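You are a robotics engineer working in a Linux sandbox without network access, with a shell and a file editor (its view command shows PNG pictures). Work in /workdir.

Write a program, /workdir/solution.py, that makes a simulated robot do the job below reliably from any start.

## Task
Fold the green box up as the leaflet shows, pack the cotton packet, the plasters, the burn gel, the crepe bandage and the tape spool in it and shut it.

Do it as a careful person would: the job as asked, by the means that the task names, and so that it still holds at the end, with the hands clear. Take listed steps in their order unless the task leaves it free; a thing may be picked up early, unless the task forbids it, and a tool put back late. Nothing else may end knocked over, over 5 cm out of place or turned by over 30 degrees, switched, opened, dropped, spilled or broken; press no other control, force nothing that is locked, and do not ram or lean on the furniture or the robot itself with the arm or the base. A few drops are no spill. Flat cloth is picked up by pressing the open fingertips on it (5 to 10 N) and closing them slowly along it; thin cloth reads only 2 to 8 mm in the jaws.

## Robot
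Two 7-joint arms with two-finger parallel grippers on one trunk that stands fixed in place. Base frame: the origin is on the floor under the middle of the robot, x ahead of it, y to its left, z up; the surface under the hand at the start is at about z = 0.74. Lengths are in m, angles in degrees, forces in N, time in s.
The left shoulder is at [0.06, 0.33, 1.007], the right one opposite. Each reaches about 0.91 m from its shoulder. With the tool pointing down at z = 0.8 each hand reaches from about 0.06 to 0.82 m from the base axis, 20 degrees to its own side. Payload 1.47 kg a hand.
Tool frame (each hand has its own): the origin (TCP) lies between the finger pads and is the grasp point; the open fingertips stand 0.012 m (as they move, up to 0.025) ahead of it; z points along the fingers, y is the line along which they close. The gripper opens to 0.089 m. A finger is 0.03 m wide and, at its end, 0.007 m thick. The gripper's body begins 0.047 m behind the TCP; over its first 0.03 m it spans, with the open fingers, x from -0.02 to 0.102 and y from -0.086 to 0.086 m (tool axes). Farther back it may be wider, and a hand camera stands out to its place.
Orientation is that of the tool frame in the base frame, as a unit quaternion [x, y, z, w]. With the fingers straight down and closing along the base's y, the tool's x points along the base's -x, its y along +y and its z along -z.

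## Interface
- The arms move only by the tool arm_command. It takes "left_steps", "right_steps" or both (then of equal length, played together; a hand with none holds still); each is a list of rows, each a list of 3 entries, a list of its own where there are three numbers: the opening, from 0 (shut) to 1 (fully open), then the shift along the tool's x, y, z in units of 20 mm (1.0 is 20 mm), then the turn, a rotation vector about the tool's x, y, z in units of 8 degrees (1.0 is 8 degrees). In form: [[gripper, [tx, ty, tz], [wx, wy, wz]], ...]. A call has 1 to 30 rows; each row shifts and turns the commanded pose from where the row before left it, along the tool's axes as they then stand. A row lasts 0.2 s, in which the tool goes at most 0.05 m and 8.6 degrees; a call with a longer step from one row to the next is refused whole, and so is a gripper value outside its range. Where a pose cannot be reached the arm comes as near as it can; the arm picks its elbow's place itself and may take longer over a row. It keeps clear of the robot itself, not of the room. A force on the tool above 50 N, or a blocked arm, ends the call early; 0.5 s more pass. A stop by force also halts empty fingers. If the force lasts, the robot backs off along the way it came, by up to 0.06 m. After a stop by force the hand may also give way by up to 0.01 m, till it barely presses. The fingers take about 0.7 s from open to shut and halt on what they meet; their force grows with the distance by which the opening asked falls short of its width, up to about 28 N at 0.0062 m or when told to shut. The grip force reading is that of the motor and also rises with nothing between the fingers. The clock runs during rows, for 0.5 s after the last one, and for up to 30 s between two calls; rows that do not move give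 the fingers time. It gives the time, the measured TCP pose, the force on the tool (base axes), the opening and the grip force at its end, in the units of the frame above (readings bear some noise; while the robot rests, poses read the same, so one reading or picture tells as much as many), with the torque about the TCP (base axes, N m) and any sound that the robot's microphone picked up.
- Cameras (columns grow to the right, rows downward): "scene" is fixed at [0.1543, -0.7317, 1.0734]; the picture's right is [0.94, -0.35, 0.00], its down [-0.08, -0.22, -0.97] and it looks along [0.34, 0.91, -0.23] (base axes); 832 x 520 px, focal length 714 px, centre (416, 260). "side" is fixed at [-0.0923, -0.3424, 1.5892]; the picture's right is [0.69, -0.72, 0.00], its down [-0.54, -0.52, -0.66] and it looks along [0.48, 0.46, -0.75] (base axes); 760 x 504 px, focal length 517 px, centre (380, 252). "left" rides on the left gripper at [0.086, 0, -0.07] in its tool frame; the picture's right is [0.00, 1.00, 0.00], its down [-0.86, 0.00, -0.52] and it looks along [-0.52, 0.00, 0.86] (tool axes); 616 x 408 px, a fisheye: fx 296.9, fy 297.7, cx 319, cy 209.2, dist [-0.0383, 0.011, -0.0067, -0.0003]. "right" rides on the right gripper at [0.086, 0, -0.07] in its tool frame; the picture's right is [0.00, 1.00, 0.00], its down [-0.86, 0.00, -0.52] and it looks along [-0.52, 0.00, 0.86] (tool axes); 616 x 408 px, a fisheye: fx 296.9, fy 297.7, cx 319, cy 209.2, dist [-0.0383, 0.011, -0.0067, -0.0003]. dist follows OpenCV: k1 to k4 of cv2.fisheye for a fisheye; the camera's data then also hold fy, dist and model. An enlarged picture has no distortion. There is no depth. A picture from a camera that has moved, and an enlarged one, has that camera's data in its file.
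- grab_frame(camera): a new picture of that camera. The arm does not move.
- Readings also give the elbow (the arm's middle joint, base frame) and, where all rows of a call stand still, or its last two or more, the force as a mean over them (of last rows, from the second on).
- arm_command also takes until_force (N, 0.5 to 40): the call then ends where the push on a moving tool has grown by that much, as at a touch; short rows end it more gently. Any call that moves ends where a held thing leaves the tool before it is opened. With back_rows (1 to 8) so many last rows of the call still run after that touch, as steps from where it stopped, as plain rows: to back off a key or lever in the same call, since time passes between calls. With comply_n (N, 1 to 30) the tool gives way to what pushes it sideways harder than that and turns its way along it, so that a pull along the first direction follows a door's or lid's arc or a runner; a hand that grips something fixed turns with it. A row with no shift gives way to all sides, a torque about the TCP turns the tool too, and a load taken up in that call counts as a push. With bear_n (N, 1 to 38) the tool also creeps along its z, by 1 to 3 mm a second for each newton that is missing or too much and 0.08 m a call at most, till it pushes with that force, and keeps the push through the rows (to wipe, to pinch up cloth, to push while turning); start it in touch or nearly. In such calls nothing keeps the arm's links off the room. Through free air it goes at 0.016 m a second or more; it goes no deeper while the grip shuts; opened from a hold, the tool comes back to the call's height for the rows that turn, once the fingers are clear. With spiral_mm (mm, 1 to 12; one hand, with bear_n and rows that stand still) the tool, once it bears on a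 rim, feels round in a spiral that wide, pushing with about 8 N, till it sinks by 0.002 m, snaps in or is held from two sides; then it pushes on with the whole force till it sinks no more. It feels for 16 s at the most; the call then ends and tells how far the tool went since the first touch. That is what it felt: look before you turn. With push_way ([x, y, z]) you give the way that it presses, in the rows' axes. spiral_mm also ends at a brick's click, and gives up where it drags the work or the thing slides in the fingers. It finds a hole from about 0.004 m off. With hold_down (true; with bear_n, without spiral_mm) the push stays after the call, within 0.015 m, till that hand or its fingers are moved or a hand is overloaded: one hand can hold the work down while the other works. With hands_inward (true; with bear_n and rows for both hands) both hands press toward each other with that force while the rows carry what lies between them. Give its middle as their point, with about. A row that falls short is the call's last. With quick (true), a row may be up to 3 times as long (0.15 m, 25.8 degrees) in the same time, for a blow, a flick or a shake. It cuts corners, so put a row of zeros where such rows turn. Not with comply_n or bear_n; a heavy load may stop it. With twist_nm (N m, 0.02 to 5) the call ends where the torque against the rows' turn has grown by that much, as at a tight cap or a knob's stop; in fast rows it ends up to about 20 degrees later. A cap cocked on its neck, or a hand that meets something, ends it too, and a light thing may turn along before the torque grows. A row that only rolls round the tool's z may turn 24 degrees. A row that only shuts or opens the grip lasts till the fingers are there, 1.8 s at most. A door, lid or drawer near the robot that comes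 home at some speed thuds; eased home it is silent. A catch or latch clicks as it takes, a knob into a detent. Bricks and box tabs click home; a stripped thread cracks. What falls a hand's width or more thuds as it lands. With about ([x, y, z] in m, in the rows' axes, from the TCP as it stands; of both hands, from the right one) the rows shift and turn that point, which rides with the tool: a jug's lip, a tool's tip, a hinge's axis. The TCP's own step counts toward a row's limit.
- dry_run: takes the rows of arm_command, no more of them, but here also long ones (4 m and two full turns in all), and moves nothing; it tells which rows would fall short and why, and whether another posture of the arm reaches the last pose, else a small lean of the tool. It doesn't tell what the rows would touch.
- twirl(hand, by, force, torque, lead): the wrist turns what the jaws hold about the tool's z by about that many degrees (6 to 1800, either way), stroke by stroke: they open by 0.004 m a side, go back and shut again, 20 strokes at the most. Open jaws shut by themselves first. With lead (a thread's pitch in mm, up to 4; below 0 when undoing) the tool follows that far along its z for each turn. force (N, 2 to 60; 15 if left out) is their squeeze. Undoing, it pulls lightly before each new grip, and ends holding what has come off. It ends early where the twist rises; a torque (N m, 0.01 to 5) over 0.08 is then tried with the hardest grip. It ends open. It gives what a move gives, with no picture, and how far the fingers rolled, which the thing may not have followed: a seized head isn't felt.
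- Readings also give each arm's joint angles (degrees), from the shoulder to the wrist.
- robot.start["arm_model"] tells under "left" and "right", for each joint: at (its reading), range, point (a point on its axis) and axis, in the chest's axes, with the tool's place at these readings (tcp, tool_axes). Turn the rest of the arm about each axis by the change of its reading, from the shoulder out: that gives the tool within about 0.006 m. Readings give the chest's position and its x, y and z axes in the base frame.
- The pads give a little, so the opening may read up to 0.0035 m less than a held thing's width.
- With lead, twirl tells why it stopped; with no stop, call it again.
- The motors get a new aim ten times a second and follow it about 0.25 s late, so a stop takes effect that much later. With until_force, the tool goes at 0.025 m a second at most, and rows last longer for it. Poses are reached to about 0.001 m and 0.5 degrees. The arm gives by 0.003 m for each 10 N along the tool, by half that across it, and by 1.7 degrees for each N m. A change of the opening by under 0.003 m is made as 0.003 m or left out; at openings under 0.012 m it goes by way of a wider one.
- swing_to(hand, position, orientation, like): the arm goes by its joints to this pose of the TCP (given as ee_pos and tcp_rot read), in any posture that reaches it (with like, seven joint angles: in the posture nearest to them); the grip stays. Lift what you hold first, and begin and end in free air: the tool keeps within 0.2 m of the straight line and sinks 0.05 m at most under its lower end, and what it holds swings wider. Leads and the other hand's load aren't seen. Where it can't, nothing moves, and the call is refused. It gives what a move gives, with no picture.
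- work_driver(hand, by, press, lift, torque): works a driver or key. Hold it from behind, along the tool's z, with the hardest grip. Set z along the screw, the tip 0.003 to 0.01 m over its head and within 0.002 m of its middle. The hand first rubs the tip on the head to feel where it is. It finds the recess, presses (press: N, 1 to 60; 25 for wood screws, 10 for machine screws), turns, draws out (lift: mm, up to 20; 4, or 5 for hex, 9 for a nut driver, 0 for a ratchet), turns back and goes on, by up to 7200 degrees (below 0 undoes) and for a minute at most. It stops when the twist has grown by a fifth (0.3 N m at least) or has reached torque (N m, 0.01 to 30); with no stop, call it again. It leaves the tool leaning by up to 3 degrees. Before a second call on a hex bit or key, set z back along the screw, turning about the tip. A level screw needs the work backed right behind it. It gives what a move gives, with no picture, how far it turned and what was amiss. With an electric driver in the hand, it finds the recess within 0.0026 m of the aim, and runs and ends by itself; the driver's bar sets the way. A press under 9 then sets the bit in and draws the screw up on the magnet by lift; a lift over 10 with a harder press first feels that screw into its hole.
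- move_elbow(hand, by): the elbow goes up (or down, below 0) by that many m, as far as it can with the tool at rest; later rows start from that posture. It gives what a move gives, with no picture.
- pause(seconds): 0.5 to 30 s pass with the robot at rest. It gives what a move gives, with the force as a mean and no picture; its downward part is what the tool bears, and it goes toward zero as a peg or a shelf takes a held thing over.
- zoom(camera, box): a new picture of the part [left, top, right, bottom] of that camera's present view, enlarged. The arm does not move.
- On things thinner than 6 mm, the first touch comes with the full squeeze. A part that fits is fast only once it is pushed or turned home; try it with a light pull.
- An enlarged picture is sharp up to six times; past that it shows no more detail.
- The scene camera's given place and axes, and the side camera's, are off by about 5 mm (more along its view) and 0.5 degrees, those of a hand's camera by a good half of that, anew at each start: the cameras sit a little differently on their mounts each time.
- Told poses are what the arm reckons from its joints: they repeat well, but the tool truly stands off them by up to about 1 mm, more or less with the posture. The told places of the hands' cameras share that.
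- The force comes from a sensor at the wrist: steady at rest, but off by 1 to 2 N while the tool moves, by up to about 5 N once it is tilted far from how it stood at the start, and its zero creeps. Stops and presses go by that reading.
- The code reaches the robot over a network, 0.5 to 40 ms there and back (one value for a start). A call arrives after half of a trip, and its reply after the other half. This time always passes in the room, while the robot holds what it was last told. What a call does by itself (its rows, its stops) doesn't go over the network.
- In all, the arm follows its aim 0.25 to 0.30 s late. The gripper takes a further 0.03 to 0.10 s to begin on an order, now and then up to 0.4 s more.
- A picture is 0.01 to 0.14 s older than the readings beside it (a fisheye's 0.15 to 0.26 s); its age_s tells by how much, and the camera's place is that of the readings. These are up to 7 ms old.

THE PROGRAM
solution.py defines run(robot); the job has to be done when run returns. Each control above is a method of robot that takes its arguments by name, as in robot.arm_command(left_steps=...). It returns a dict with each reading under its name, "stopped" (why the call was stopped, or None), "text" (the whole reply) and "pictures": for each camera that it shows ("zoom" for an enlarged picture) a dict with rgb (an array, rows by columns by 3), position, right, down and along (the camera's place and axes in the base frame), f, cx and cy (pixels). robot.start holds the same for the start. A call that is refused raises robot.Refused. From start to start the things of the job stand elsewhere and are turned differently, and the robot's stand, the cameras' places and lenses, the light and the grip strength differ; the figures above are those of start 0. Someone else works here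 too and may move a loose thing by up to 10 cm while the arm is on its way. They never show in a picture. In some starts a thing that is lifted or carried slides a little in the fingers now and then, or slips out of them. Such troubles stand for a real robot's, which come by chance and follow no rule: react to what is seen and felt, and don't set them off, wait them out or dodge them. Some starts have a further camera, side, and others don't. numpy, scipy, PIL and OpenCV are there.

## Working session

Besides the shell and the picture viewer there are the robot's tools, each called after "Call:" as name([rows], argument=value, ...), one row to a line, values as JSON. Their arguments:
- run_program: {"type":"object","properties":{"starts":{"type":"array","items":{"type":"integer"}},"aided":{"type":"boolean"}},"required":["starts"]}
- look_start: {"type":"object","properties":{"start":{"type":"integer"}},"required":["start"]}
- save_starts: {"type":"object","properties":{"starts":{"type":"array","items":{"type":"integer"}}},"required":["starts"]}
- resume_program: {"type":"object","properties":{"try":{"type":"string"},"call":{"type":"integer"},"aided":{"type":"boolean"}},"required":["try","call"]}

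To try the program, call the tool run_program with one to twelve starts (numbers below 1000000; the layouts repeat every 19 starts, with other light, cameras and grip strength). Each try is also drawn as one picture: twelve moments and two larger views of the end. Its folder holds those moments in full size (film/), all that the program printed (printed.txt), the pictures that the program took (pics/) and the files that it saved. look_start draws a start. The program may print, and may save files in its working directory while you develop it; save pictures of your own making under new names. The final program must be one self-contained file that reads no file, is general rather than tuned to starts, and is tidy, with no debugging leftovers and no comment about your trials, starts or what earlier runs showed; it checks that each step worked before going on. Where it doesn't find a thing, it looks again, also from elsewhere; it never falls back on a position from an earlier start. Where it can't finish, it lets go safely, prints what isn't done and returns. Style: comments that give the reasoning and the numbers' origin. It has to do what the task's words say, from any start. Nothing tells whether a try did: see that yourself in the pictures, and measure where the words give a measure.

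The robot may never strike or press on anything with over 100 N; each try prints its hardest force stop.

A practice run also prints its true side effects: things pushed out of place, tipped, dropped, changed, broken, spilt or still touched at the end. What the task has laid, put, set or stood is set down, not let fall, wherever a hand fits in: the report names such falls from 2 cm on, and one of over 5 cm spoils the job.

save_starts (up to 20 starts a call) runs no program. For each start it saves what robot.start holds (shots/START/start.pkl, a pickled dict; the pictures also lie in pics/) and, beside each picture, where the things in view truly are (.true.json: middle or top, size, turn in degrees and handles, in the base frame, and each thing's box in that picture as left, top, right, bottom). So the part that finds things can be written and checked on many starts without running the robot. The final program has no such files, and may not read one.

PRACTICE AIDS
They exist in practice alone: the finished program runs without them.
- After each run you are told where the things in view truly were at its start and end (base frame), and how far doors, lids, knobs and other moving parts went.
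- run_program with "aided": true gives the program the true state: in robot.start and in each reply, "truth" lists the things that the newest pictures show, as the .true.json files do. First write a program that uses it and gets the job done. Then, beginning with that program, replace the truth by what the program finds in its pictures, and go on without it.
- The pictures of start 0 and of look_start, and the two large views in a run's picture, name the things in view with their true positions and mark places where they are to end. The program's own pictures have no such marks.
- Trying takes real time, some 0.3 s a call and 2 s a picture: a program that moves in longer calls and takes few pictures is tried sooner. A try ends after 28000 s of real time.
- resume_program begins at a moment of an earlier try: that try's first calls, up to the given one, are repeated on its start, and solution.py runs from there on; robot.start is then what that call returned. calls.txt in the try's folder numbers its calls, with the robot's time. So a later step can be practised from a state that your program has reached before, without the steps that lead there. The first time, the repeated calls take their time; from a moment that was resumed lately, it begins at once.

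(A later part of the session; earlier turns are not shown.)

Call:
run_program(starts=[19,20,21,22,23,24,25,27], aided=true)

```text
start 19: the program ran to its end; ended at 815 s after 571 calls; force stops 0; side effects: none; picture: runs/112_start19/film.png
truly, at the start (base frame, m): green box middle [0.381, 0.213, 0.741], turned -107.0 degrees; cotton packet middle [0.455, -0.082, 0.761], turned -82.0 degrees; green box inside top [0.383, 0.213, 0.743], turned -107.0 degrees; plasters middle [0.373, -0.172, 0.759], turned -96.0 degrees; burn gel middle [0.265, -0.123, 0.76], turned -86.0 degrees; crepe bandage middle [0.455, -0.178, 0.761], turned -90.0 degrees; tape spool middle [0.358, -0.074, 0.758], turned -90.0 degrees; green box back wall middle [0.48, 0.183, 0.741], turned to -0.0 degrees (shut 90.0, open 0.0); green box right side middle [0.345, 0.095, 0.741], turned to 0.0 degrees (shut 90.0, open 0.0); green box right back ear middle [0.443, 0.065, 0.741], turned to 0.0 degrees (shut 90.0, open 0.0); green box left side middle [0.418, 0.331, 0.741], turned to 0.0 degrees (shut 90.0, open 0.0); green box left back ear middle [0.516, 0.3, 0.741], turned to 0.0 degrees (shut 90.0, open 0.0); green box lid middle [0.574, 0.153, 0.741], turned to 0.0 degrees (shut 90.0, open 0.0); green box front wall middle [0.283, 0.244, 0.741], turned to -0.0 degrees (shut 90.0, open 0.0); goods board middle [0.363, -0.124, 0.744], turned -90.0 degrees; green box right lid wing middle [0.544, 0.045, 0.741], turned to 0.0 degrees (shut 90.0, open 0.0)
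truly, at the end (base frame, m): green box middle [0.392, 0.156, 0.741], turned -90.0 degrees; cotton packet middle [0.368, 0.21, 0.755], turned 0.0 degrees; green box inside top [0.393, 0.156, 0.743], turned -90.0 degrees; plasters middle [0.367, 0.093, 0.753], turned 0.0 degrees; burn gel middle [0.379, 0.15, 0.754], turned 10.0 degrees; crepe bandage middle [0.438, 0.204, 0.755], turned 12.0 degrees; tape spool middle [0.433, 0.107, 0.752], turned -20.0 degrees; green box right lid wing middle [0.396, 0.064, 0.773], turned to 91.3 degrees (shut 90.0, open 0.0); green box left lid wing middle [0.396, 0.248, 0.773], turned to 89.5 degrees (shut 90.0, open 0.0); green box right side middle [0.391, 0.059, 0.768], turned to 90.4 degrees (shut 90.0, open 0.0); green box left side middle [0.392, 0.252, 0.768], turned to 91.3 degrees (shut 90.0, open 0.0); green box right back ear middle [0.465, 0.089, 0.768], turned to 89.5 degrees (shut 90.0, open 0.0); green box left back ear middle [0.465, 0.222, 0.767], turned to 89.5 degrees (shut 90.0, open 0.0); goods board middle [0.363, -0.124, 0.744], turned -90.0 degrees; green box lid middle [0.399, 0.156, 0.794], turned to 93.1 degrees (shut 90.0, open 0.0); green box back wall middle [0.469, 0.156, 0.768], turned to 87.6 degrees (shut 90.0, open 0.0)
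truly, parts that move: green box back wall turns from 90 (shut) to 0 (open) degrees: -0 at the start, -0.1 to 87.6 on the way, 87.6 at the end; green box right side turns from 90 (shut) to 0 (open) degrees: 0 at the start, 0 to 157.7 on the way, 90.4 at the end; green box right back ear turns from 90 (shut) to 0 (open) degrees: 0 at the start, -68.2 to 166.5 on the way, 89.5 at the end; green box left side turns from 90 (shut) to 0 (open) degrees: 0 at the start, 0 to 157 on the way, 91.3 at the end; green box left back ear turns from 90 (shut) to 0 (open) degrees: 0 at the start, -65.7 to 165 on the way, 89.5 at the end; green box lid turns from 90 (shut) to 0 (open) degrees: 0 at the start, -0.3 to 93.1 on the way, 93.1 at the end; green box front wall turns from 90 (shut) to 0 (open) degrees: -0 at the start, -0 to 90.6 on the way, 89.5 at the end; green box right lid wing turns from 90 (shut) to 0 (open) degrees: 0 at the start, 0 to 155.8 on the way, 91.3 at the end
The box is folded, packed and shut.

start 20: the program ran to its end; ended at 895 s after 621 calls; force stops 0; side effects: none; picture: runs/112_start20/film.png
truly, at the start (base frame, m): green box middle [0.397, 0.182, 0.741], turned -103.0 degrees; cotton packet middle [0.515, -0.05, 0.761], turned -78.0 degrees; green box inside top [0.399, 0.181, 0.743], turned -103.0 degrees; plasters middle [0.439, -0.146, 0.759], turned -92.0 degrees; burn gel middle [0.328, -0.105, 0.76], turned -82.0 degrees; crepe bandage middle [0.521, -0.146, 0.761], turned -86.0 degrees; tape spool middle [0.417, -0.049, 0.758], turned -86.0 degrees; goods board middle [0.426, -0.098, 0.744], turned -86.0 degrees; green box back wall middle [0.498, 0.158, 0.741], turned to -0.0 degrees (shut 90.0,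 open 0.0); green box left side middle [0.424, 0.302, 0.741], turned to -0.0 degrees (shut 90.0, open 0.0); green box front wall middle [0.296, 0.205, 0.741], turned to -0.0 degrees (shut 90.0, open 0.0); green box left back ear middle [0.524, 0.279, 0.741], turned to 0.0 degrees (shut 90.0, open 0.0); green box right side middle [0.369, 0.061, 0.741], turned to 0.0 degrees (shut 90.0, open 0.0); green box wall top middle [0.267, 0.211, 0.741], turned to -0.0 degrees (shut 90.0, open 0.0); green box right back ear middle [0.469, 0.039, 0.741], turned to 0.0 degrees (shut 90.0, open 0.0); green box left front ear middle [0.324, 0.324, 0.741], turned to -0.0 degrees (shut 90.0, open 0.0)
truly, at the end (base frame, m): green box middle [0.392, 0.157, 0.741], turned -90.0 degrees; cotton packet middle [0.371, 0.21, 0.755], turned 0.0 degrees; green box inside top [0.394, 0.157, 0.743], turned -90.0 degrees; plasters middle [0.367, 0.093, 0.753], turned 0.0 degrees; burn gel middle [0.382, 0.152, 0.754], turned 12.0 degrees; crepe bandage middle [0.439, 0.206, 0.755], turned 17.0 degrees; tape spool middle [0.431, 0.11, 0.752], turned 15.0 degrees; green box left lid wing middle [0.395, 0.249, 0.774], turned to 89.1 degrees (shut 90.0, open 0.0); green box right lid wing middle [0.396, 0.064, 0.774], turned to 89.0 degrees (shut 90.0, open 0.0); goods board middle [0.426, -0.098, 0.744], turned -86.0 degrees; green box left side middle [0.391, 0.253, 0.768], turned to 91.3 degrees (shut 90.0, open 0.0); green box left back ear middle [0.465, 0.224, 0.767], turned to 89.5 degrees (shut 90.0, open 0.0); green box right side middle [0.393, 0.061, 0.768], turned to 91.0 degrees (shut 90.0, open 0.0); green box right back ear middle [0.466, 0.09, 0.768], turned to 89.5 degrees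 (shut 90.0, open 0.0); green box lid middle [0.399, 0.157, 0.794], turned to 92.6 degrees (shut 90.0, open 0.0); green box back wall middle [0.47, 0.157, 0.768], turned to 87.6 degrees (shut 90.0, open 0.0)
truly, parts that move: green box back wall turns from 90 (shut) to 0 (open) degrees: -0 at the start, -0.1 to 87.6 on the way, 87.6 at the end; green box left side turns from 90 (shut) to 0 (open) degrees: -0 at the start, -0 to 157.7 on the way, 91.3 at the end; green box front wall turns from 90 (shut) to 0 (open) degrees: -0 at the start, -0 to 90.6 on the way, 89.5 at the end; green box left back ear turns from 90 (shut) to 0 (open) degrees: 0 at the start, -68.1 to 166.2 on the way, 89.5 at the end; green box right side turns from 90 (shut) to 0 (open) degrees: 0 at the start, 0 to 157.6 on the way, 91 at the end; green box wall top turns from 90 (shut) to 0 (open) degrees: -0 at the start, -0 to 97.4 on the way, 93.4 at the end; green box right back ear turns from 90 (shut) to 0 (open) degrees: 0 at the start, -68 to 167.5 on the way, 89.5 at the end; green box left front ear turns from 90 (shut) to 0 (open) degrees: -0 at the start, -68.1 to 164.2 on the way, 89.6 at the end
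Not right yet: creasing the front wall.
Trouble with packing the tape spool: it slipped out of the fingers
The box is folded, packed and shut.

start 21: the program ran to its end; ended at 826 s after 571 calls; force stops 0; side effects: none; picture: runs/112_start21/film.png
truly, at the start (base frame, m): green box middle [0.379, 0.145, 0.741], turned -91.0 degrees; cotton packet middle [0.493, -0.08, 0.761], turned -84.0 degrees; green box inside top [0.381, 0.145, 0.743], turned -91.0 degrees; plasters middle [0.408, -0.167, 0.759], turned -98.0 degrees; burn gel middle [0.302, -0.114, 0.76], turned -88.0 degrees; crepe bandage middle [0.49, -0.176, 0.761], turned -92.0 degrees; tape spool middle [0.397, -0.068, 0.758], turned -92.0 degrees; green box left lid wing middle [0.586, 0.253, 0.741], turned to 0.0 degrees (shut 90.0, open 0.0); green box left back ear middle [0.484, 0.266, 0.741], turned to 0.0 degrees (shut 90.0, open 0.0); green box lid middle [0.58, 0.141, 0.741], turned to 0.0 degrees (shut 90.0, open 0.0); green box lid flap middle [0.674, 0.14, 0.741], turned to 0.0 degrees (shut 90.0, open 0.0); green box back wall middle [0.482, 0.143, 0.741], turned to -0.0 degrees (shut 90.0, open 0.0); green box left side middle [0.381, 0.268, 0.741], turned to 0.0 degrees (shut 90.0, open 0.0); green box right lid wing middle [0.582, 0.029, 0.741], turned to 0.0 degrees (shut 90.0, open 0.0); goods board middle [0.4, -0.118, 0.744], turned -92.0 degrees; box leaflet middle [0.73, 0.563, 0.873], turned -95.0 degrees
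truly, at the end (base frame, m): green box middle [0.394, 0.155, 0.741], turned -90.0 degrees; cotton packet middle [0.373, 0.21, 0.755], turned 0.0 degrees; green box inside top [0.396, 0.155, 0.743], turned -90.0 degrees; plasters middle [0.369, 0.093, 0.753], turned -1.0 degrees; burn gel middle [0.381, 0.15, 0.754], turned 10.0 degrees; crepe bandage middle [0.44, 0.204, 0.755], turned 10.0 degrees; tape spool middle [0.435, 0.108, 0.752], turned -22.0 degrees; green box left lid wing middle [0.399, 0.247, 0.773], turned to 90.0 degrees (shut 90.0, open 0.0); green box left side middle [0.395, 0.251, 0.768], turned to 91.3 degrees (shut 90.0, open 0.0); green box right lid wing middle [0.397, 0.063, 0.773], turned to 90.0 degrees (shut 90.0, open 0.0); green box left back ear middle [0.468, 0.221, 0.767], turned to 89.5 degrees (shut 90.0, open 0.0); green box right side middle [0.393, 0.059, 0.768], turned to 90.7 degrees (shut 90.0, open 0.0); green box right back ear middle [0.467, 0.088, 0.768], turned to 89.5 degrees (shut 90.0, open 0.0); goods board middle [0.4, -0.118, 0.744], turned -92.0 degrees; green box lid middle [0.401, 0.155, 0.794], turned to 93.0 degrees (shut 90.0, open 0.0); green box back wall middle [0.472, 0.155, 0.768], turned to 87.6 degrees (shut 90.0, open 0.0)
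truly, parts that move: green box left lid wing turns from 90 (shut) to 0 (open) degrees: 0 at the start, 0 to 153.3 on the way, 90 at the end; green box left back ear turns from 90 (shut) to 0 (open) degrees: 0 at the start, -69.5 to 164.8 on the way, 89.5 at the end; green box lid turns from 90 (shut) to 0 (open) degrees: 0 at the start, -0.4 to 93 on the way, 93 at the end; green box lid flap turns from 90 (shut) to 0 (open) degrees: 0 at the start, 0 to 105.7 on the way, 86.7 at the end; green box back wall turns from 90 (shut) to 0 (open) degrees: -0 at the start, -0.2 to 87.6 on the way, 87.6 at the end; green box left side turns from 90 (shut) to 0 (open) degrees: 0 at the start, 0 to 158.1 on the way, 91.3 at the end; green box right lid wing turns from 90 (shut) to 0 (open) degrees: 0 at the start, 0 to 153.4 on the way, 90 at the end; green box left front ear turns from 90 (shut) to 0 (open) degrees: -0 at the start, -69.6 to 162.7 on the way, 89.6 at the end
The box is folded, packed and shut.

start 22: the program ran to its end; ended at 899 s after 624 calls; force stops 0; side effects: none; picture: runs/112_start22/film.png
truly, at the start (base frame, m): green box middle [0.381, 0.203, 0.741], turned -112.0 degrees; cotton packet middle [0.506, -0.071, 0.761], turned -82.0 degrees; green box inside top [0.383, 0.202, 0.743], turned -112.0 degrees; plasters middle [0.424, -0.162, 0.759], turned -96.0 degrees; burn gel middle [0.316, -0.115, 0.76], turned -86.0 degrees; crepe bandage middle [0.506, -0.167, 0.761], turned -90.0 degrees; tape spool middle [0.409, -0.064, 0.758], turned -90.0 degrees; green box back wall middle [0.477, 0.165, 0.741], turned to -0.0 degrees (shut 90.0, open 0.0); green box left side middle [0.427, 0.317, 0.741], turned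 to 0.0 degrees (shut 90.0, open 0.0); green box left back ear middle [0.522, 0.279, 0.741], turned to 0.0 degrees (shut 90.0, open 0.0); goods board middle [0.414, -0.114, 0.744], turned -90.0 degrees; green box right side middle [0.336, 0.088, 0.741], turned to 0.0 degrees (shut 90.0, open 0.0); green box front wall middle [0.285, 0.241, 0.741], turned to -0.0 degrees (shut 90.0, open 0.0); green box right back ear middle [0.431, 0.051, 0.741], turned to 0.0 degrees (shut 90.0, open 0.0); green box lid middle [0.568, 0.129, 0.741], turned to 0.0 degrees (shut 90.0, open 0.0); green box wall top middle [0.258, 0.252, 0.741], turned to -0.0 degrees (shut 90.0, open 0.0)
truly, at the end (base frame, m): green box middle [0.393, 0.156, 0.741], turned -91.0 degrees; cotton packet middle [0.373, 0.209, 0.755], turned -1.0 degrees; green box inside top [0.395, 0.156, 0.743], turned -91.0 degrees; plasters middle [0.366, 0.093, 0.753], turned -1.0 degrees; burn gel middle [0.38, 0.15, 0.754], turned 9.0 degrees; crepe bandage middle [0.44, 0.206, 0.755], turned 12.0 degrees; tape spool middle [0.434, 0.108, 0.752], turned -20.0 degrees; green box left lid wing middle [0.398, 0.248, 0.773], turned to 89.7 degrees (shut 90.0, open 0.0); green box right lid wing middle [0.396, 0.064, 0.773], turned to 90.1 degrees (shut 90.0, open 0.0); green box left side middle [0.394, 0.251, 0.768], turned to 91.3 degrees (shut 90.0, open 0.0); green box left back ear middle [0.467, 0.221, 0.767], turned to 89.5 degrees (shut 90.0, open 0.0); green box right side middle [0.392, 0.059, 0.768], turned to 90.6 degrees (shut 90.0, open 0.0); green box right back ear middle [0.466, 0.088, 0.768], turned to 89.5 degrees (shut 90.0, open 0.0); goods board middle [0.414, -0.114, 0.744], turned -90.0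 degrees; green box lid middle [0.4, 0.155, 0.793], turned to 93.2 degrees (shut 90.0, open 0.0); green box back wall middle [0.471, 0.155, 0.768], turned to 87.7 degrees (shut 90.0, open 0.0)
truly, parts that move: green box back wall turns from 90 (shut) to 0 (open) degrees: -0 at the start, -0.3 to 87.7 on the way, 87.7 at the end; green box left side turns from 90 (shut) to 0 (open) degrees: 0 at the start, 0 to 157.8 on the way, 91.3 at the end; green box left back ear turns from 90 (shut) to 0 (open) degrees: 0 at the start, -68.4 to 165.4 on the way, 89.5 at the end; green box right side turns from 90 (shut) to 0 (open) degrees: 0 at the start, 0 to 156.4 on the way, 90.6 at the end; green box front wall turns from 90 (shut) to 0 (open) degrees: -0 at the start, -0 to 90.6 on the way, 89.5 at the end; green box right back ear turns from 90 (shut) to 0 (open) degrees: 0 at the start, -64.1 to 167.6 on the way, 89.5 at the end; green box lid turns from 90 (shut) to 0 (open) degrees: 0 at the start, -0.4 to 93.2 on the way, 93.2 at the end; green box wall top turns from 90 (shut) to 0 (open) degrees: -0 at the start, -0 to 97.9 on the way, 93.6 at the end
Not right yet: creasing the front wall.
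Trouble with packing the cotton packet: it slipped out of the fingers
The box is folded, packed and shut.

start 23: the program ran to its end; ended at 835 s after 585 calls; force stops 0; side effects: none; picture: runs/112_start23/film.png
truly, at the start (base frame, m): green box middle [0.405, 0.203, 0.741], turned -107.0 degrees; cotton packet middle [0.503, -0.071, 0.761], turned -77.0 degrees; green box inside top [0.407, 0.202, 0.743], turned -107.0 degrees; plasters middle [0.429, -0.168, 0.759], turned -91.0 degrees; burn gel middle [0.317, -0.13, 0.76], turned -81.0 degrees; crepe bandage middle [0.512, -0.166, 0.761], turned -85.0 degrees; tape spool middle [0.406, -0.072, 0.758], turned -85.0 degrees; goods board middle [0.415, -0.121, 0.744], turned -85.0 degrees; green box back wall middle [0.504, 0.172, 0.741], turned to -0.0 degrees (shut 90.0, open 0.0); green box right side middle [0.369, 0.085, 0.741], turned to 0.0 degrees (shut 90.0, open 0.0); green box right back ear middle [0.467, 0.055, 0.741], turned to 0.0 degrees (shut 90.0, open 0.0); green box front wall middle [0.306, 0.233, 0.741], turned to -0.0 degrees (shut 90.0, open 0.0); green box left side middle [0.441, 0.32, 0.741], turned to 0.0 degrees (shut 90.0, open 0.0); green box left back ear middle [0.539, 0.29, 0.741], turned to 0.0 degrees (shut 90.0, open 0.0); green box wall top middle [0.278, 0.242, 0.741], turned to -0.0 degrees (shut 90.0, open 0.0); green box right front ear middle [0.271, 0.115, 0.741], turned to -0.0 degrees (shut 90.0, open 0.0)
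truly, at the end (base frame, m): green box middle [0.393, 0.155, 0.741], turned -90.0 degrees; cotton packet middle [0.371, 0.209, 0.755], turned 0.0 degrees; green box inside top [0.394, 0.155, 0.743], turned -90.0 degrees; plasters middle [0.369, 0.092, 0.753], turned 0.0 degrees; burn gel middle [0.382, 0.149, 0.754], turned 10.0 degrees; crepe bandage middle [0.439, 0.204, 0.755], turned 18.0 degrees; tape spool middle [0.436, 0.108, 0.752], turned -15.0 degrees; green box left lid wing middle [0.397, 0.247, 0.774], turned to 89.5 degrees (shut 90.0, open 0.0); green box right lid wing middle [0.396, 0.063, 0.774], turned to 88.9 degrees (shut 90.0, open 0.0); green box left side middle [0.393, 0.251, 0.768], turned to 91.3 degrees (shut 90.0, open 0.0); green box right side middle [0.392, 0.059, 0.768], turned to 90.6 degrees (shut 90.0, open 0.0); green box left back ear middle [0.466, 0.221, 0.767], turned to 89.5 degrees (shut 90.0, open 0.0); green box right back ear middle [0.466, 0.088, 0.768], turned to 89.5 degrees (shut 90.0, open 0.0); goods board middle [0.415, -0.121, 0.744], turned -85.0 degrees; green box lid middle [0.4, 0.155, 0.794], turned to 92.6 degrees (shut 90.0, open 0.0); green box back wall middle [0.47, 0.155, 0.768], turned to 87.6 degrees (shut 90.0, open 0.0)
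truly, parts that move: green box back wall turns from 90 (shut) to 0 (open) degrees: -0 at the start, -0.1 to 87.6 on the way, 87.6 at the end; green box right side turns from 90 (shut) to 0 (open) degrees: 0 at the start, 0 to 157.5 on the way, 90.6 at the end; green box right back ear turns from 90 (shut) to 0 (open) degrees: 0 at the start, -67.4 to 166.6 on the way, 89.5 at the end; green box front wall turns from 90 (shut) to 0 (open) degrees: -0 at the start, -0 to 90.6 on the way, 89.5 at the end; green box left side turns from 90 (shut) to 0 (open) degrees: 0 at the start, 0 to 156 on the way, 91.3 at the end; green box left back ear turns from 90 (shut) to 0 (open) degrees: 0 at the start, -62.5 to 165.5 on the way, 89.5 at the end; green box wall top turns from 90 (shut) to 0 (open) degrees: -0 at the start, -0 to 97.7 on the way, 93.4 at the end; green box right front ear turns from 90 (shut) to 0 (open) degrees: -0 at the start, -67.4 to 164.5 on the way, 89.6 at the end
Not right yet: bringing the back into reach.
The box is folded, packed and shut.

start 24: the program ran to its end; ended at 885 s after 604 calls; force stops 0; side effects: none; picture: runs/112_start24/film.png
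truly, at the start (base frame, m): green box middle [0.42, 0.165, 0.741], turned -105.0 degrees; cotton packet middle [0.515, -0.048, 0.761], turned -73.0 degrees; green box inside top [0.421, 0.164, 0.743], turned -105.0 degrees; plasters middle [0.447, -0.15, 0.759], turned -87.0 degrees; burn gel middle [0.333, -0.119, 0.76], turned -77.0 degrees; crepe bandage middle [0.529, -0.143, 0.761], turned -81.0 degrees; tape spool middle [0.418, -0.055, 0.758], turned -81.0 degrees; green box left side middle [0.451, 0.284, 0.741], turned to -0.0 degrees (shut 90.0, open 0.0); green box front wall middle [0.32, 0.191, 0.741], turned to -0.0 degrees (shut 90.0, open 0.0); green box left front ear middle [0.352, 0.31, 0.741], turned to -0.0 degrees (shut 90.0, open 0.0); green box wall top middle [0.291, 0.199, 0.741], turned to -0.0 degrees (shut 90.0, open 0.0); green box back wall middle [0.52, 0.138, 0.741], turned to 0.0 degrees (shut 90.0, open 0.0); green box left back ear middle [0.55, 0.257, 0.741], turned to 0.0 degrees (shut 90.0, open 0.0); green box inner wall middle [0.263, 0.206, 0.741], turned to -0.0 degrees (shut 90.0, open 0.0); green box right side middle [0.388, 0.045, 0.741], turned to -0.0 degrees (shut 90.0, open 0.0); goods board middle [0.43, -0.104, 0.744], turned -81.0 degrees
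truly, at the end (base frame, m): green box middle [0.394, 0.155, 0.741], turned -90.0 degrees; cotton packet middle [0.373, 0.209, 0.755], turned -1.0 degrees; green box inside top [0.396, 0.155, 0.743], turned -90.0 degrees; plasters middle [0.37, 0.092, 0.753], turned 0.0 degrees; burn gel middle [0.382, 0.149, 0.754], turned 9.0 degrees; crepe bandage middle [0.441, 0.205, 0.755], turned 20.0 degrees; tape spool middle [0.436, 0.107, 0.752], turned -11.0 degrees; green box left lid wing middle [0.399, 0.247, 0.774], turned to 89.6 degrees (shut 90.0, open 0.0); green box right lid wing middle [0.397, 0.063, 0.774], turned to 88.7 degrees (shut 90.0, open 0.0); goods board middle [0.43, -0.104, 0.744], turned -81.0 degrees; green box left side middle [0.395, 0.251, 0.768], turned to 91.4 degrees (shut 90.0, open 0.0); green box left back ear middle [0.468, 0.221, 0.767], turned to 89.5 degrees (shut 90.0, open 0.0); green box right side middle [0.393, 0.059, 0.768], turned to 90.5 degrees (shut 90.0, open 0.0); green box right back ear middle [0.467, 0.088, 0.768], turned to 89.5 degrees (shut 90.0, open 0.0); green box lid middle [0.401, 0.155, 0.794], turned to 92.9 degrees (shut 90.0, open 0.0); green box back wall middle [0.472, 0.155, 0.768], turned to 87.6 degrees (shut 90.0, open 0.0)
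truly, parts that move: green box left side turns from 90 (shut) to 0 (open) degrees: -0 at the start, -0 to 157.8 on the way, 91.4 at the end; green box front wall turns from 90 (shut) to 0 (open) degrees: -0 at the start, -0 to 90.6 on the way, 89.5 at the end; green box left front ear turns from 90 (shut) to 0 (open) degrees: -0 at the start, -68.4 to 162.5 on the way, 89.6 at the end; green box wall top turns from 90 (shut) to 0 (open) degrees: -0 at the start, -0 to 97.8 on the way, 93.5 at the end; green box back wall turns from 90 (shut) to 0 (open) degrees: 0 at the start, 0 to 87.6 on the way, 87.6 at the end; green box left back ear turns from 90 (shut) to 0 (open) degrees: 0 at the start, -68.3 to 165.7 on the way, 89.5 at the end; green box inner wall turns from 90 (shut) to 0 (open) degrees: -0 at the start, -0.6 to 109.9 on the way, 85.7 at the end; green box right side turns from 90 (shut) to 0 (open) degrees: -0 at the start, -0 to 157.6 on the way, 90.5 at the end
Not right yet: creasing the front wall.
Not right yet: creasing the front wall.
The box is folded, packed and shut.

start 25: the program ran to its end; ended at 840 s after 571 calls; force stops 0; side effects: none; picture: runs/112_start25/film.png
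truly, at the start (base frame, m): green box middle [0.379, 0.168, 0.741], turned -107.0 degrees; cotton packet middle [0.465, -0.063, 0.761], turned -71.0 degrees; green box inside top [0.381, 0.167, 0.743], turned -107.0 degrees; plasters middle [0.401, -0.166, 0.759], turned -85.0 degrees; burn gel middle [0.286, -0.139, 0.76], turned -75.0 degrees; crepe bandage middle [0.483, -0.157, 0.761], turned -79.0 degrees; tape spool middle [0.368, -0.073, 0.758], turned -79.0 degrees; goods board middle [0.382, -0.121, 0.744], turned -79.0 degrees; green box back wall middle [0.478, 0.137, 0.741], turned to -0.0 degrees (shut 90.0, open 0.0); green box right back ear middle [0.44, 0.02, 0.741], turned to 0.0 degrees (shut 90.0, open 0.0); green box right lid wing middle [0.541, -0.001, 0.741], turned to -0.0 degrees (shut 90.0, open 0.0); green box left back ear middle [0.514, 0.254, 0.741], turned to 0.0 degrees (shut 90.0, open 0.0); green box right side middle [0.342, 0.05, 0.741], turned to 0.0 degrees (shut 90.0, open 0.0); green box lid middle [0.571, 0.107, 0.741], turned to 0.0 degrees (shut 90.0, open 0.0); green box left side middle [0.416, 0.285, 0.741], turned to -0.0 degrees (shut 90.0, open 0.0); green box front wall middle [0.281, 0.198, 0.741], turned to -0.0 degrees (shut 90.0, open 0.0)
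truly, at the end (base frame, m): green box middle [0.393, 0.155, 0.741], turned -91.0 degrees; cotton packet middle [0.373, 0.209, 0.755], turned -1.0 degrees; green box inside top [0.395, 0.155, 0.743], turned -91.0 degrees; plasters middle [0.369, 0.093, 0.753], turned 0.0 degrees; burn gel middle [0.381, 0.148, 0.754], turned 9.0 degrees; crepe bandage middle [0.438, 0.204, 0.755], turned 22.0 degrees; tape spool middle [0.435, 0.106, 0.752], turned -10.0 degrees; green box left lid wing middle [0.398, 0.247, 0.774], turned to 90.4 degrees (shut 90.0, open 0.0); green box right lid wing middle [0.397, 0.062, 0.774], turned to 88.8 degrees (shut 90.0, open 0.0); green box left side middle [0.394, 0.251, 0.768], turned to 91.3 degrees (shut 90.0, open 0.0); green box left back ear middle [0.467, 0.221, 0.767], turned to 89.5 degrees (shut 90.0, open 0.0); green box right side middle [0.393, 0.059, 0.768], turned to 90.8 degrees (shut 90.0, open 0.0); green box right back ear middle [0.466, 0.087, 0.768], turned to 89.5 degrees (shut 90.0, open 0.0); goods board middle [0.382, -0.121, 0.744], turned -79.0 degrees; green box lid middle [0.401, 0.155, 0.794], turned to 92.6 degrees (shut 90.0, open 0.0); green box back wall middle [0.471, 0.154, 0.768], turned to 87.6 degrees (shut 90.0, open 0.0)
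truly, parts that move: green box back wall turns from 90 (shut) to 0 (open) degrees: -0 at the start, -0.3 to 87.6 on the way, 87.6 at the end; green box right back ear turns from 90 (shut) to 0 (open) degrees: 0 at the start, -68 to 168.3 on the way, 89.5 at the end; green box right lid wing turns from 90 (shut) to 0 (open) degrees: -0 at the start, -0 to 151.3 on the way, 88.8 at the end; green box left back ear turns from 90 (shut) to 0 (open) degrees: 0 at the start, -63.2 to 164.9 on the way, 89.5 at the end; green box right side turns from 90 (shut) to 0 (open) degrees: 0 at the start, 0 to 157.6 on the way, 90.8 at the end; green box lid turns from 90 (shut) to 0 (open) degrees: 0 at the start, -0.5 to 92.6 on the way, 92.6 at the end; green box left side turns from 90 (shut) to 0 (open) degrees: -0 at the start, -0 to 156.2 on the way, 91.3 at the end; green box front wall turns from 90 (shut) to 0 (open) degrees: -0 at the start, -0 to 90.6 on the way, 89.5 at the end
The box is folded, packed and shut.

start 27: the program ran to its end; ended at 883 s after 604 calls; force stops 0; side effects: none; picture: runs/112_start27/film.png
truly, at the start (base frame, m): green box middle [0.396, 0.154, 0.741], turned -104.0 degrees; cotton packet middle [0.53, -0.088, 0.761], turned -89.0 degrees; green box inside top [0.398, 0.154, 0.743], turned -104.0 degrees; plasters middle [0.437, -0.167, 0.759], turned -103.0 degrees; burn gel middle [0.336, -0.107, 0.76], turned -93.0 degrees; crepe bandage middle [0.518, -0.183, 0.761], turned -97.0 degrees; tape spool middle [0.434, -0.068, 0.758], turned -97.0 degrees; green box back wall middle [0.497, 0.13, 0.741], turned to -0.0 degrees (shut 90.0, open 0.0); goods board middle [0.433, -0.118, 0.744], turned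 -97.0 degrees; green box left side middle [0.426, 0.274, 0.741], turned to 0.0 degrees (shut 90.0, open 0.0); green box left back ear middle [0.525, 0.249, 0.741], turned to 0.0 degrees (shut 90.0, open 0.0); green box right side middle [0.367, 0.034, 0.741], turned to 0.0 degrees (shut 90.0, open 0.0); green box right back ear middle [0.467, 0.01, 0.741], turned to 0.0 degrees (shut 90.0, open 0.0); green box front wall middle [0.296, 0.178, 0.741], turned to -0.0 degrees (shut 90.0, open 0.0); green box lid middle [0.592, 0.106, 0.741], turned to 0.0 degrees (shut 90.0, open 0.0); green box wall top middle [0.267, 0.185, 0.741], turned to -0.0 degrees (shut 90.0, open 0.0)
truly, at the end (base frame, m): green box middle [0.393, 0.156, 0.741], turned -90.0 degrees; cotton packet middle [0.371, 0.21, 0.755], turned -1.0 degrees; green box inside top [0.395, 0.156, 0.743], turned -90.0 degrees; burn gel middle [0.381, 0.151, 0.754], turned 9.0 degrees; tape spool middle [0.435, 0.108, 0.752], turned -27.0 degrees; green box left lid wing middle [0.398, 0.248, 0.773], turned to 89.5 degrees (shut 90.0, open 0.0); green box right lid wing middle [0.397, 0.064, 0.773], turned to 90.2 degrees (shut 90.0, open 0.0); green box left side middle [0.393, 0.252, 0.768], turned to 91.3 degrees (shut 90.0, open 0.0); green box right side middle [0.393, 0.06, 0.768], turned to 90.9 degrees (shut 90.0, open 0.0); goods board middle [0.433, -0.118, 0.744], turned -97.0 degrees; green box left back ear middle [0.467, 0.222, 0.767], turned to 89.5 degrees (shut 90.0, open 0.0); green box right back ear middle [0.466, 0.089, 0.768], turned to 89.5 degrees (shut 90.0, open 0.0); green box lid middle [0.4, 0.156, 0.794], turned to 93.0 degrees (shut 90.0, open 0.0); green box back wall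 middle [0.471, 0.155, 0.768], turned to 87.6 degrees (shut 90.0, open 0.0); green box left front ear middle [0.32, 0.223, 0.767], turned to 89.6 degrees (shut 90.0, open 0.0); green box right front ear middle [0.319, 0.089, 0.768], turned to 89.6 degrees (shut 90.0, open 0.0)
truly, parts that move: green box back wall turns from 90 (shut) to 0 (open) degrees: -0 at the start, -0.1 to 87.6 on the way, 87.6 at the end; green box left side turns from 90 (shut) to 0 (open) degrees: 0 at the start, 0 to 156.6 on the way, 91.3 at the end; green box left back ear turns from 90 (shut) to 0 (open) degrees: 0 at the start, -64.3 to 165 on the way, 89.5 at the end; green box right side turns from 90 (shut) to 0 (open) degrees: 0 at the start, 0 to 157.6 on the way, 90.9 at the end; green box right back ear turns from 90 (shut) to 0 (open) degrees: 0 at the start, -68 to 166.8 on the way, 89.5 at the end; green box front wall turns from 90 (shut) to 0 (open) degrees: -0 at the start, -0 to 90.6 on the way, 89.5 at the end; green box lid turns from 90 (shut) to 0 (open) degrees: 0 at the start, -0.6 to 93 on the way, 93 at the end; green box wall top turns from 90 (shut) to 0 (open) degrees: -0 at the start, -0 to 97.6 on the way, 93.4 at the end
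Not right yet: lifting the front strip.
The box is folded, packed and shut.
```

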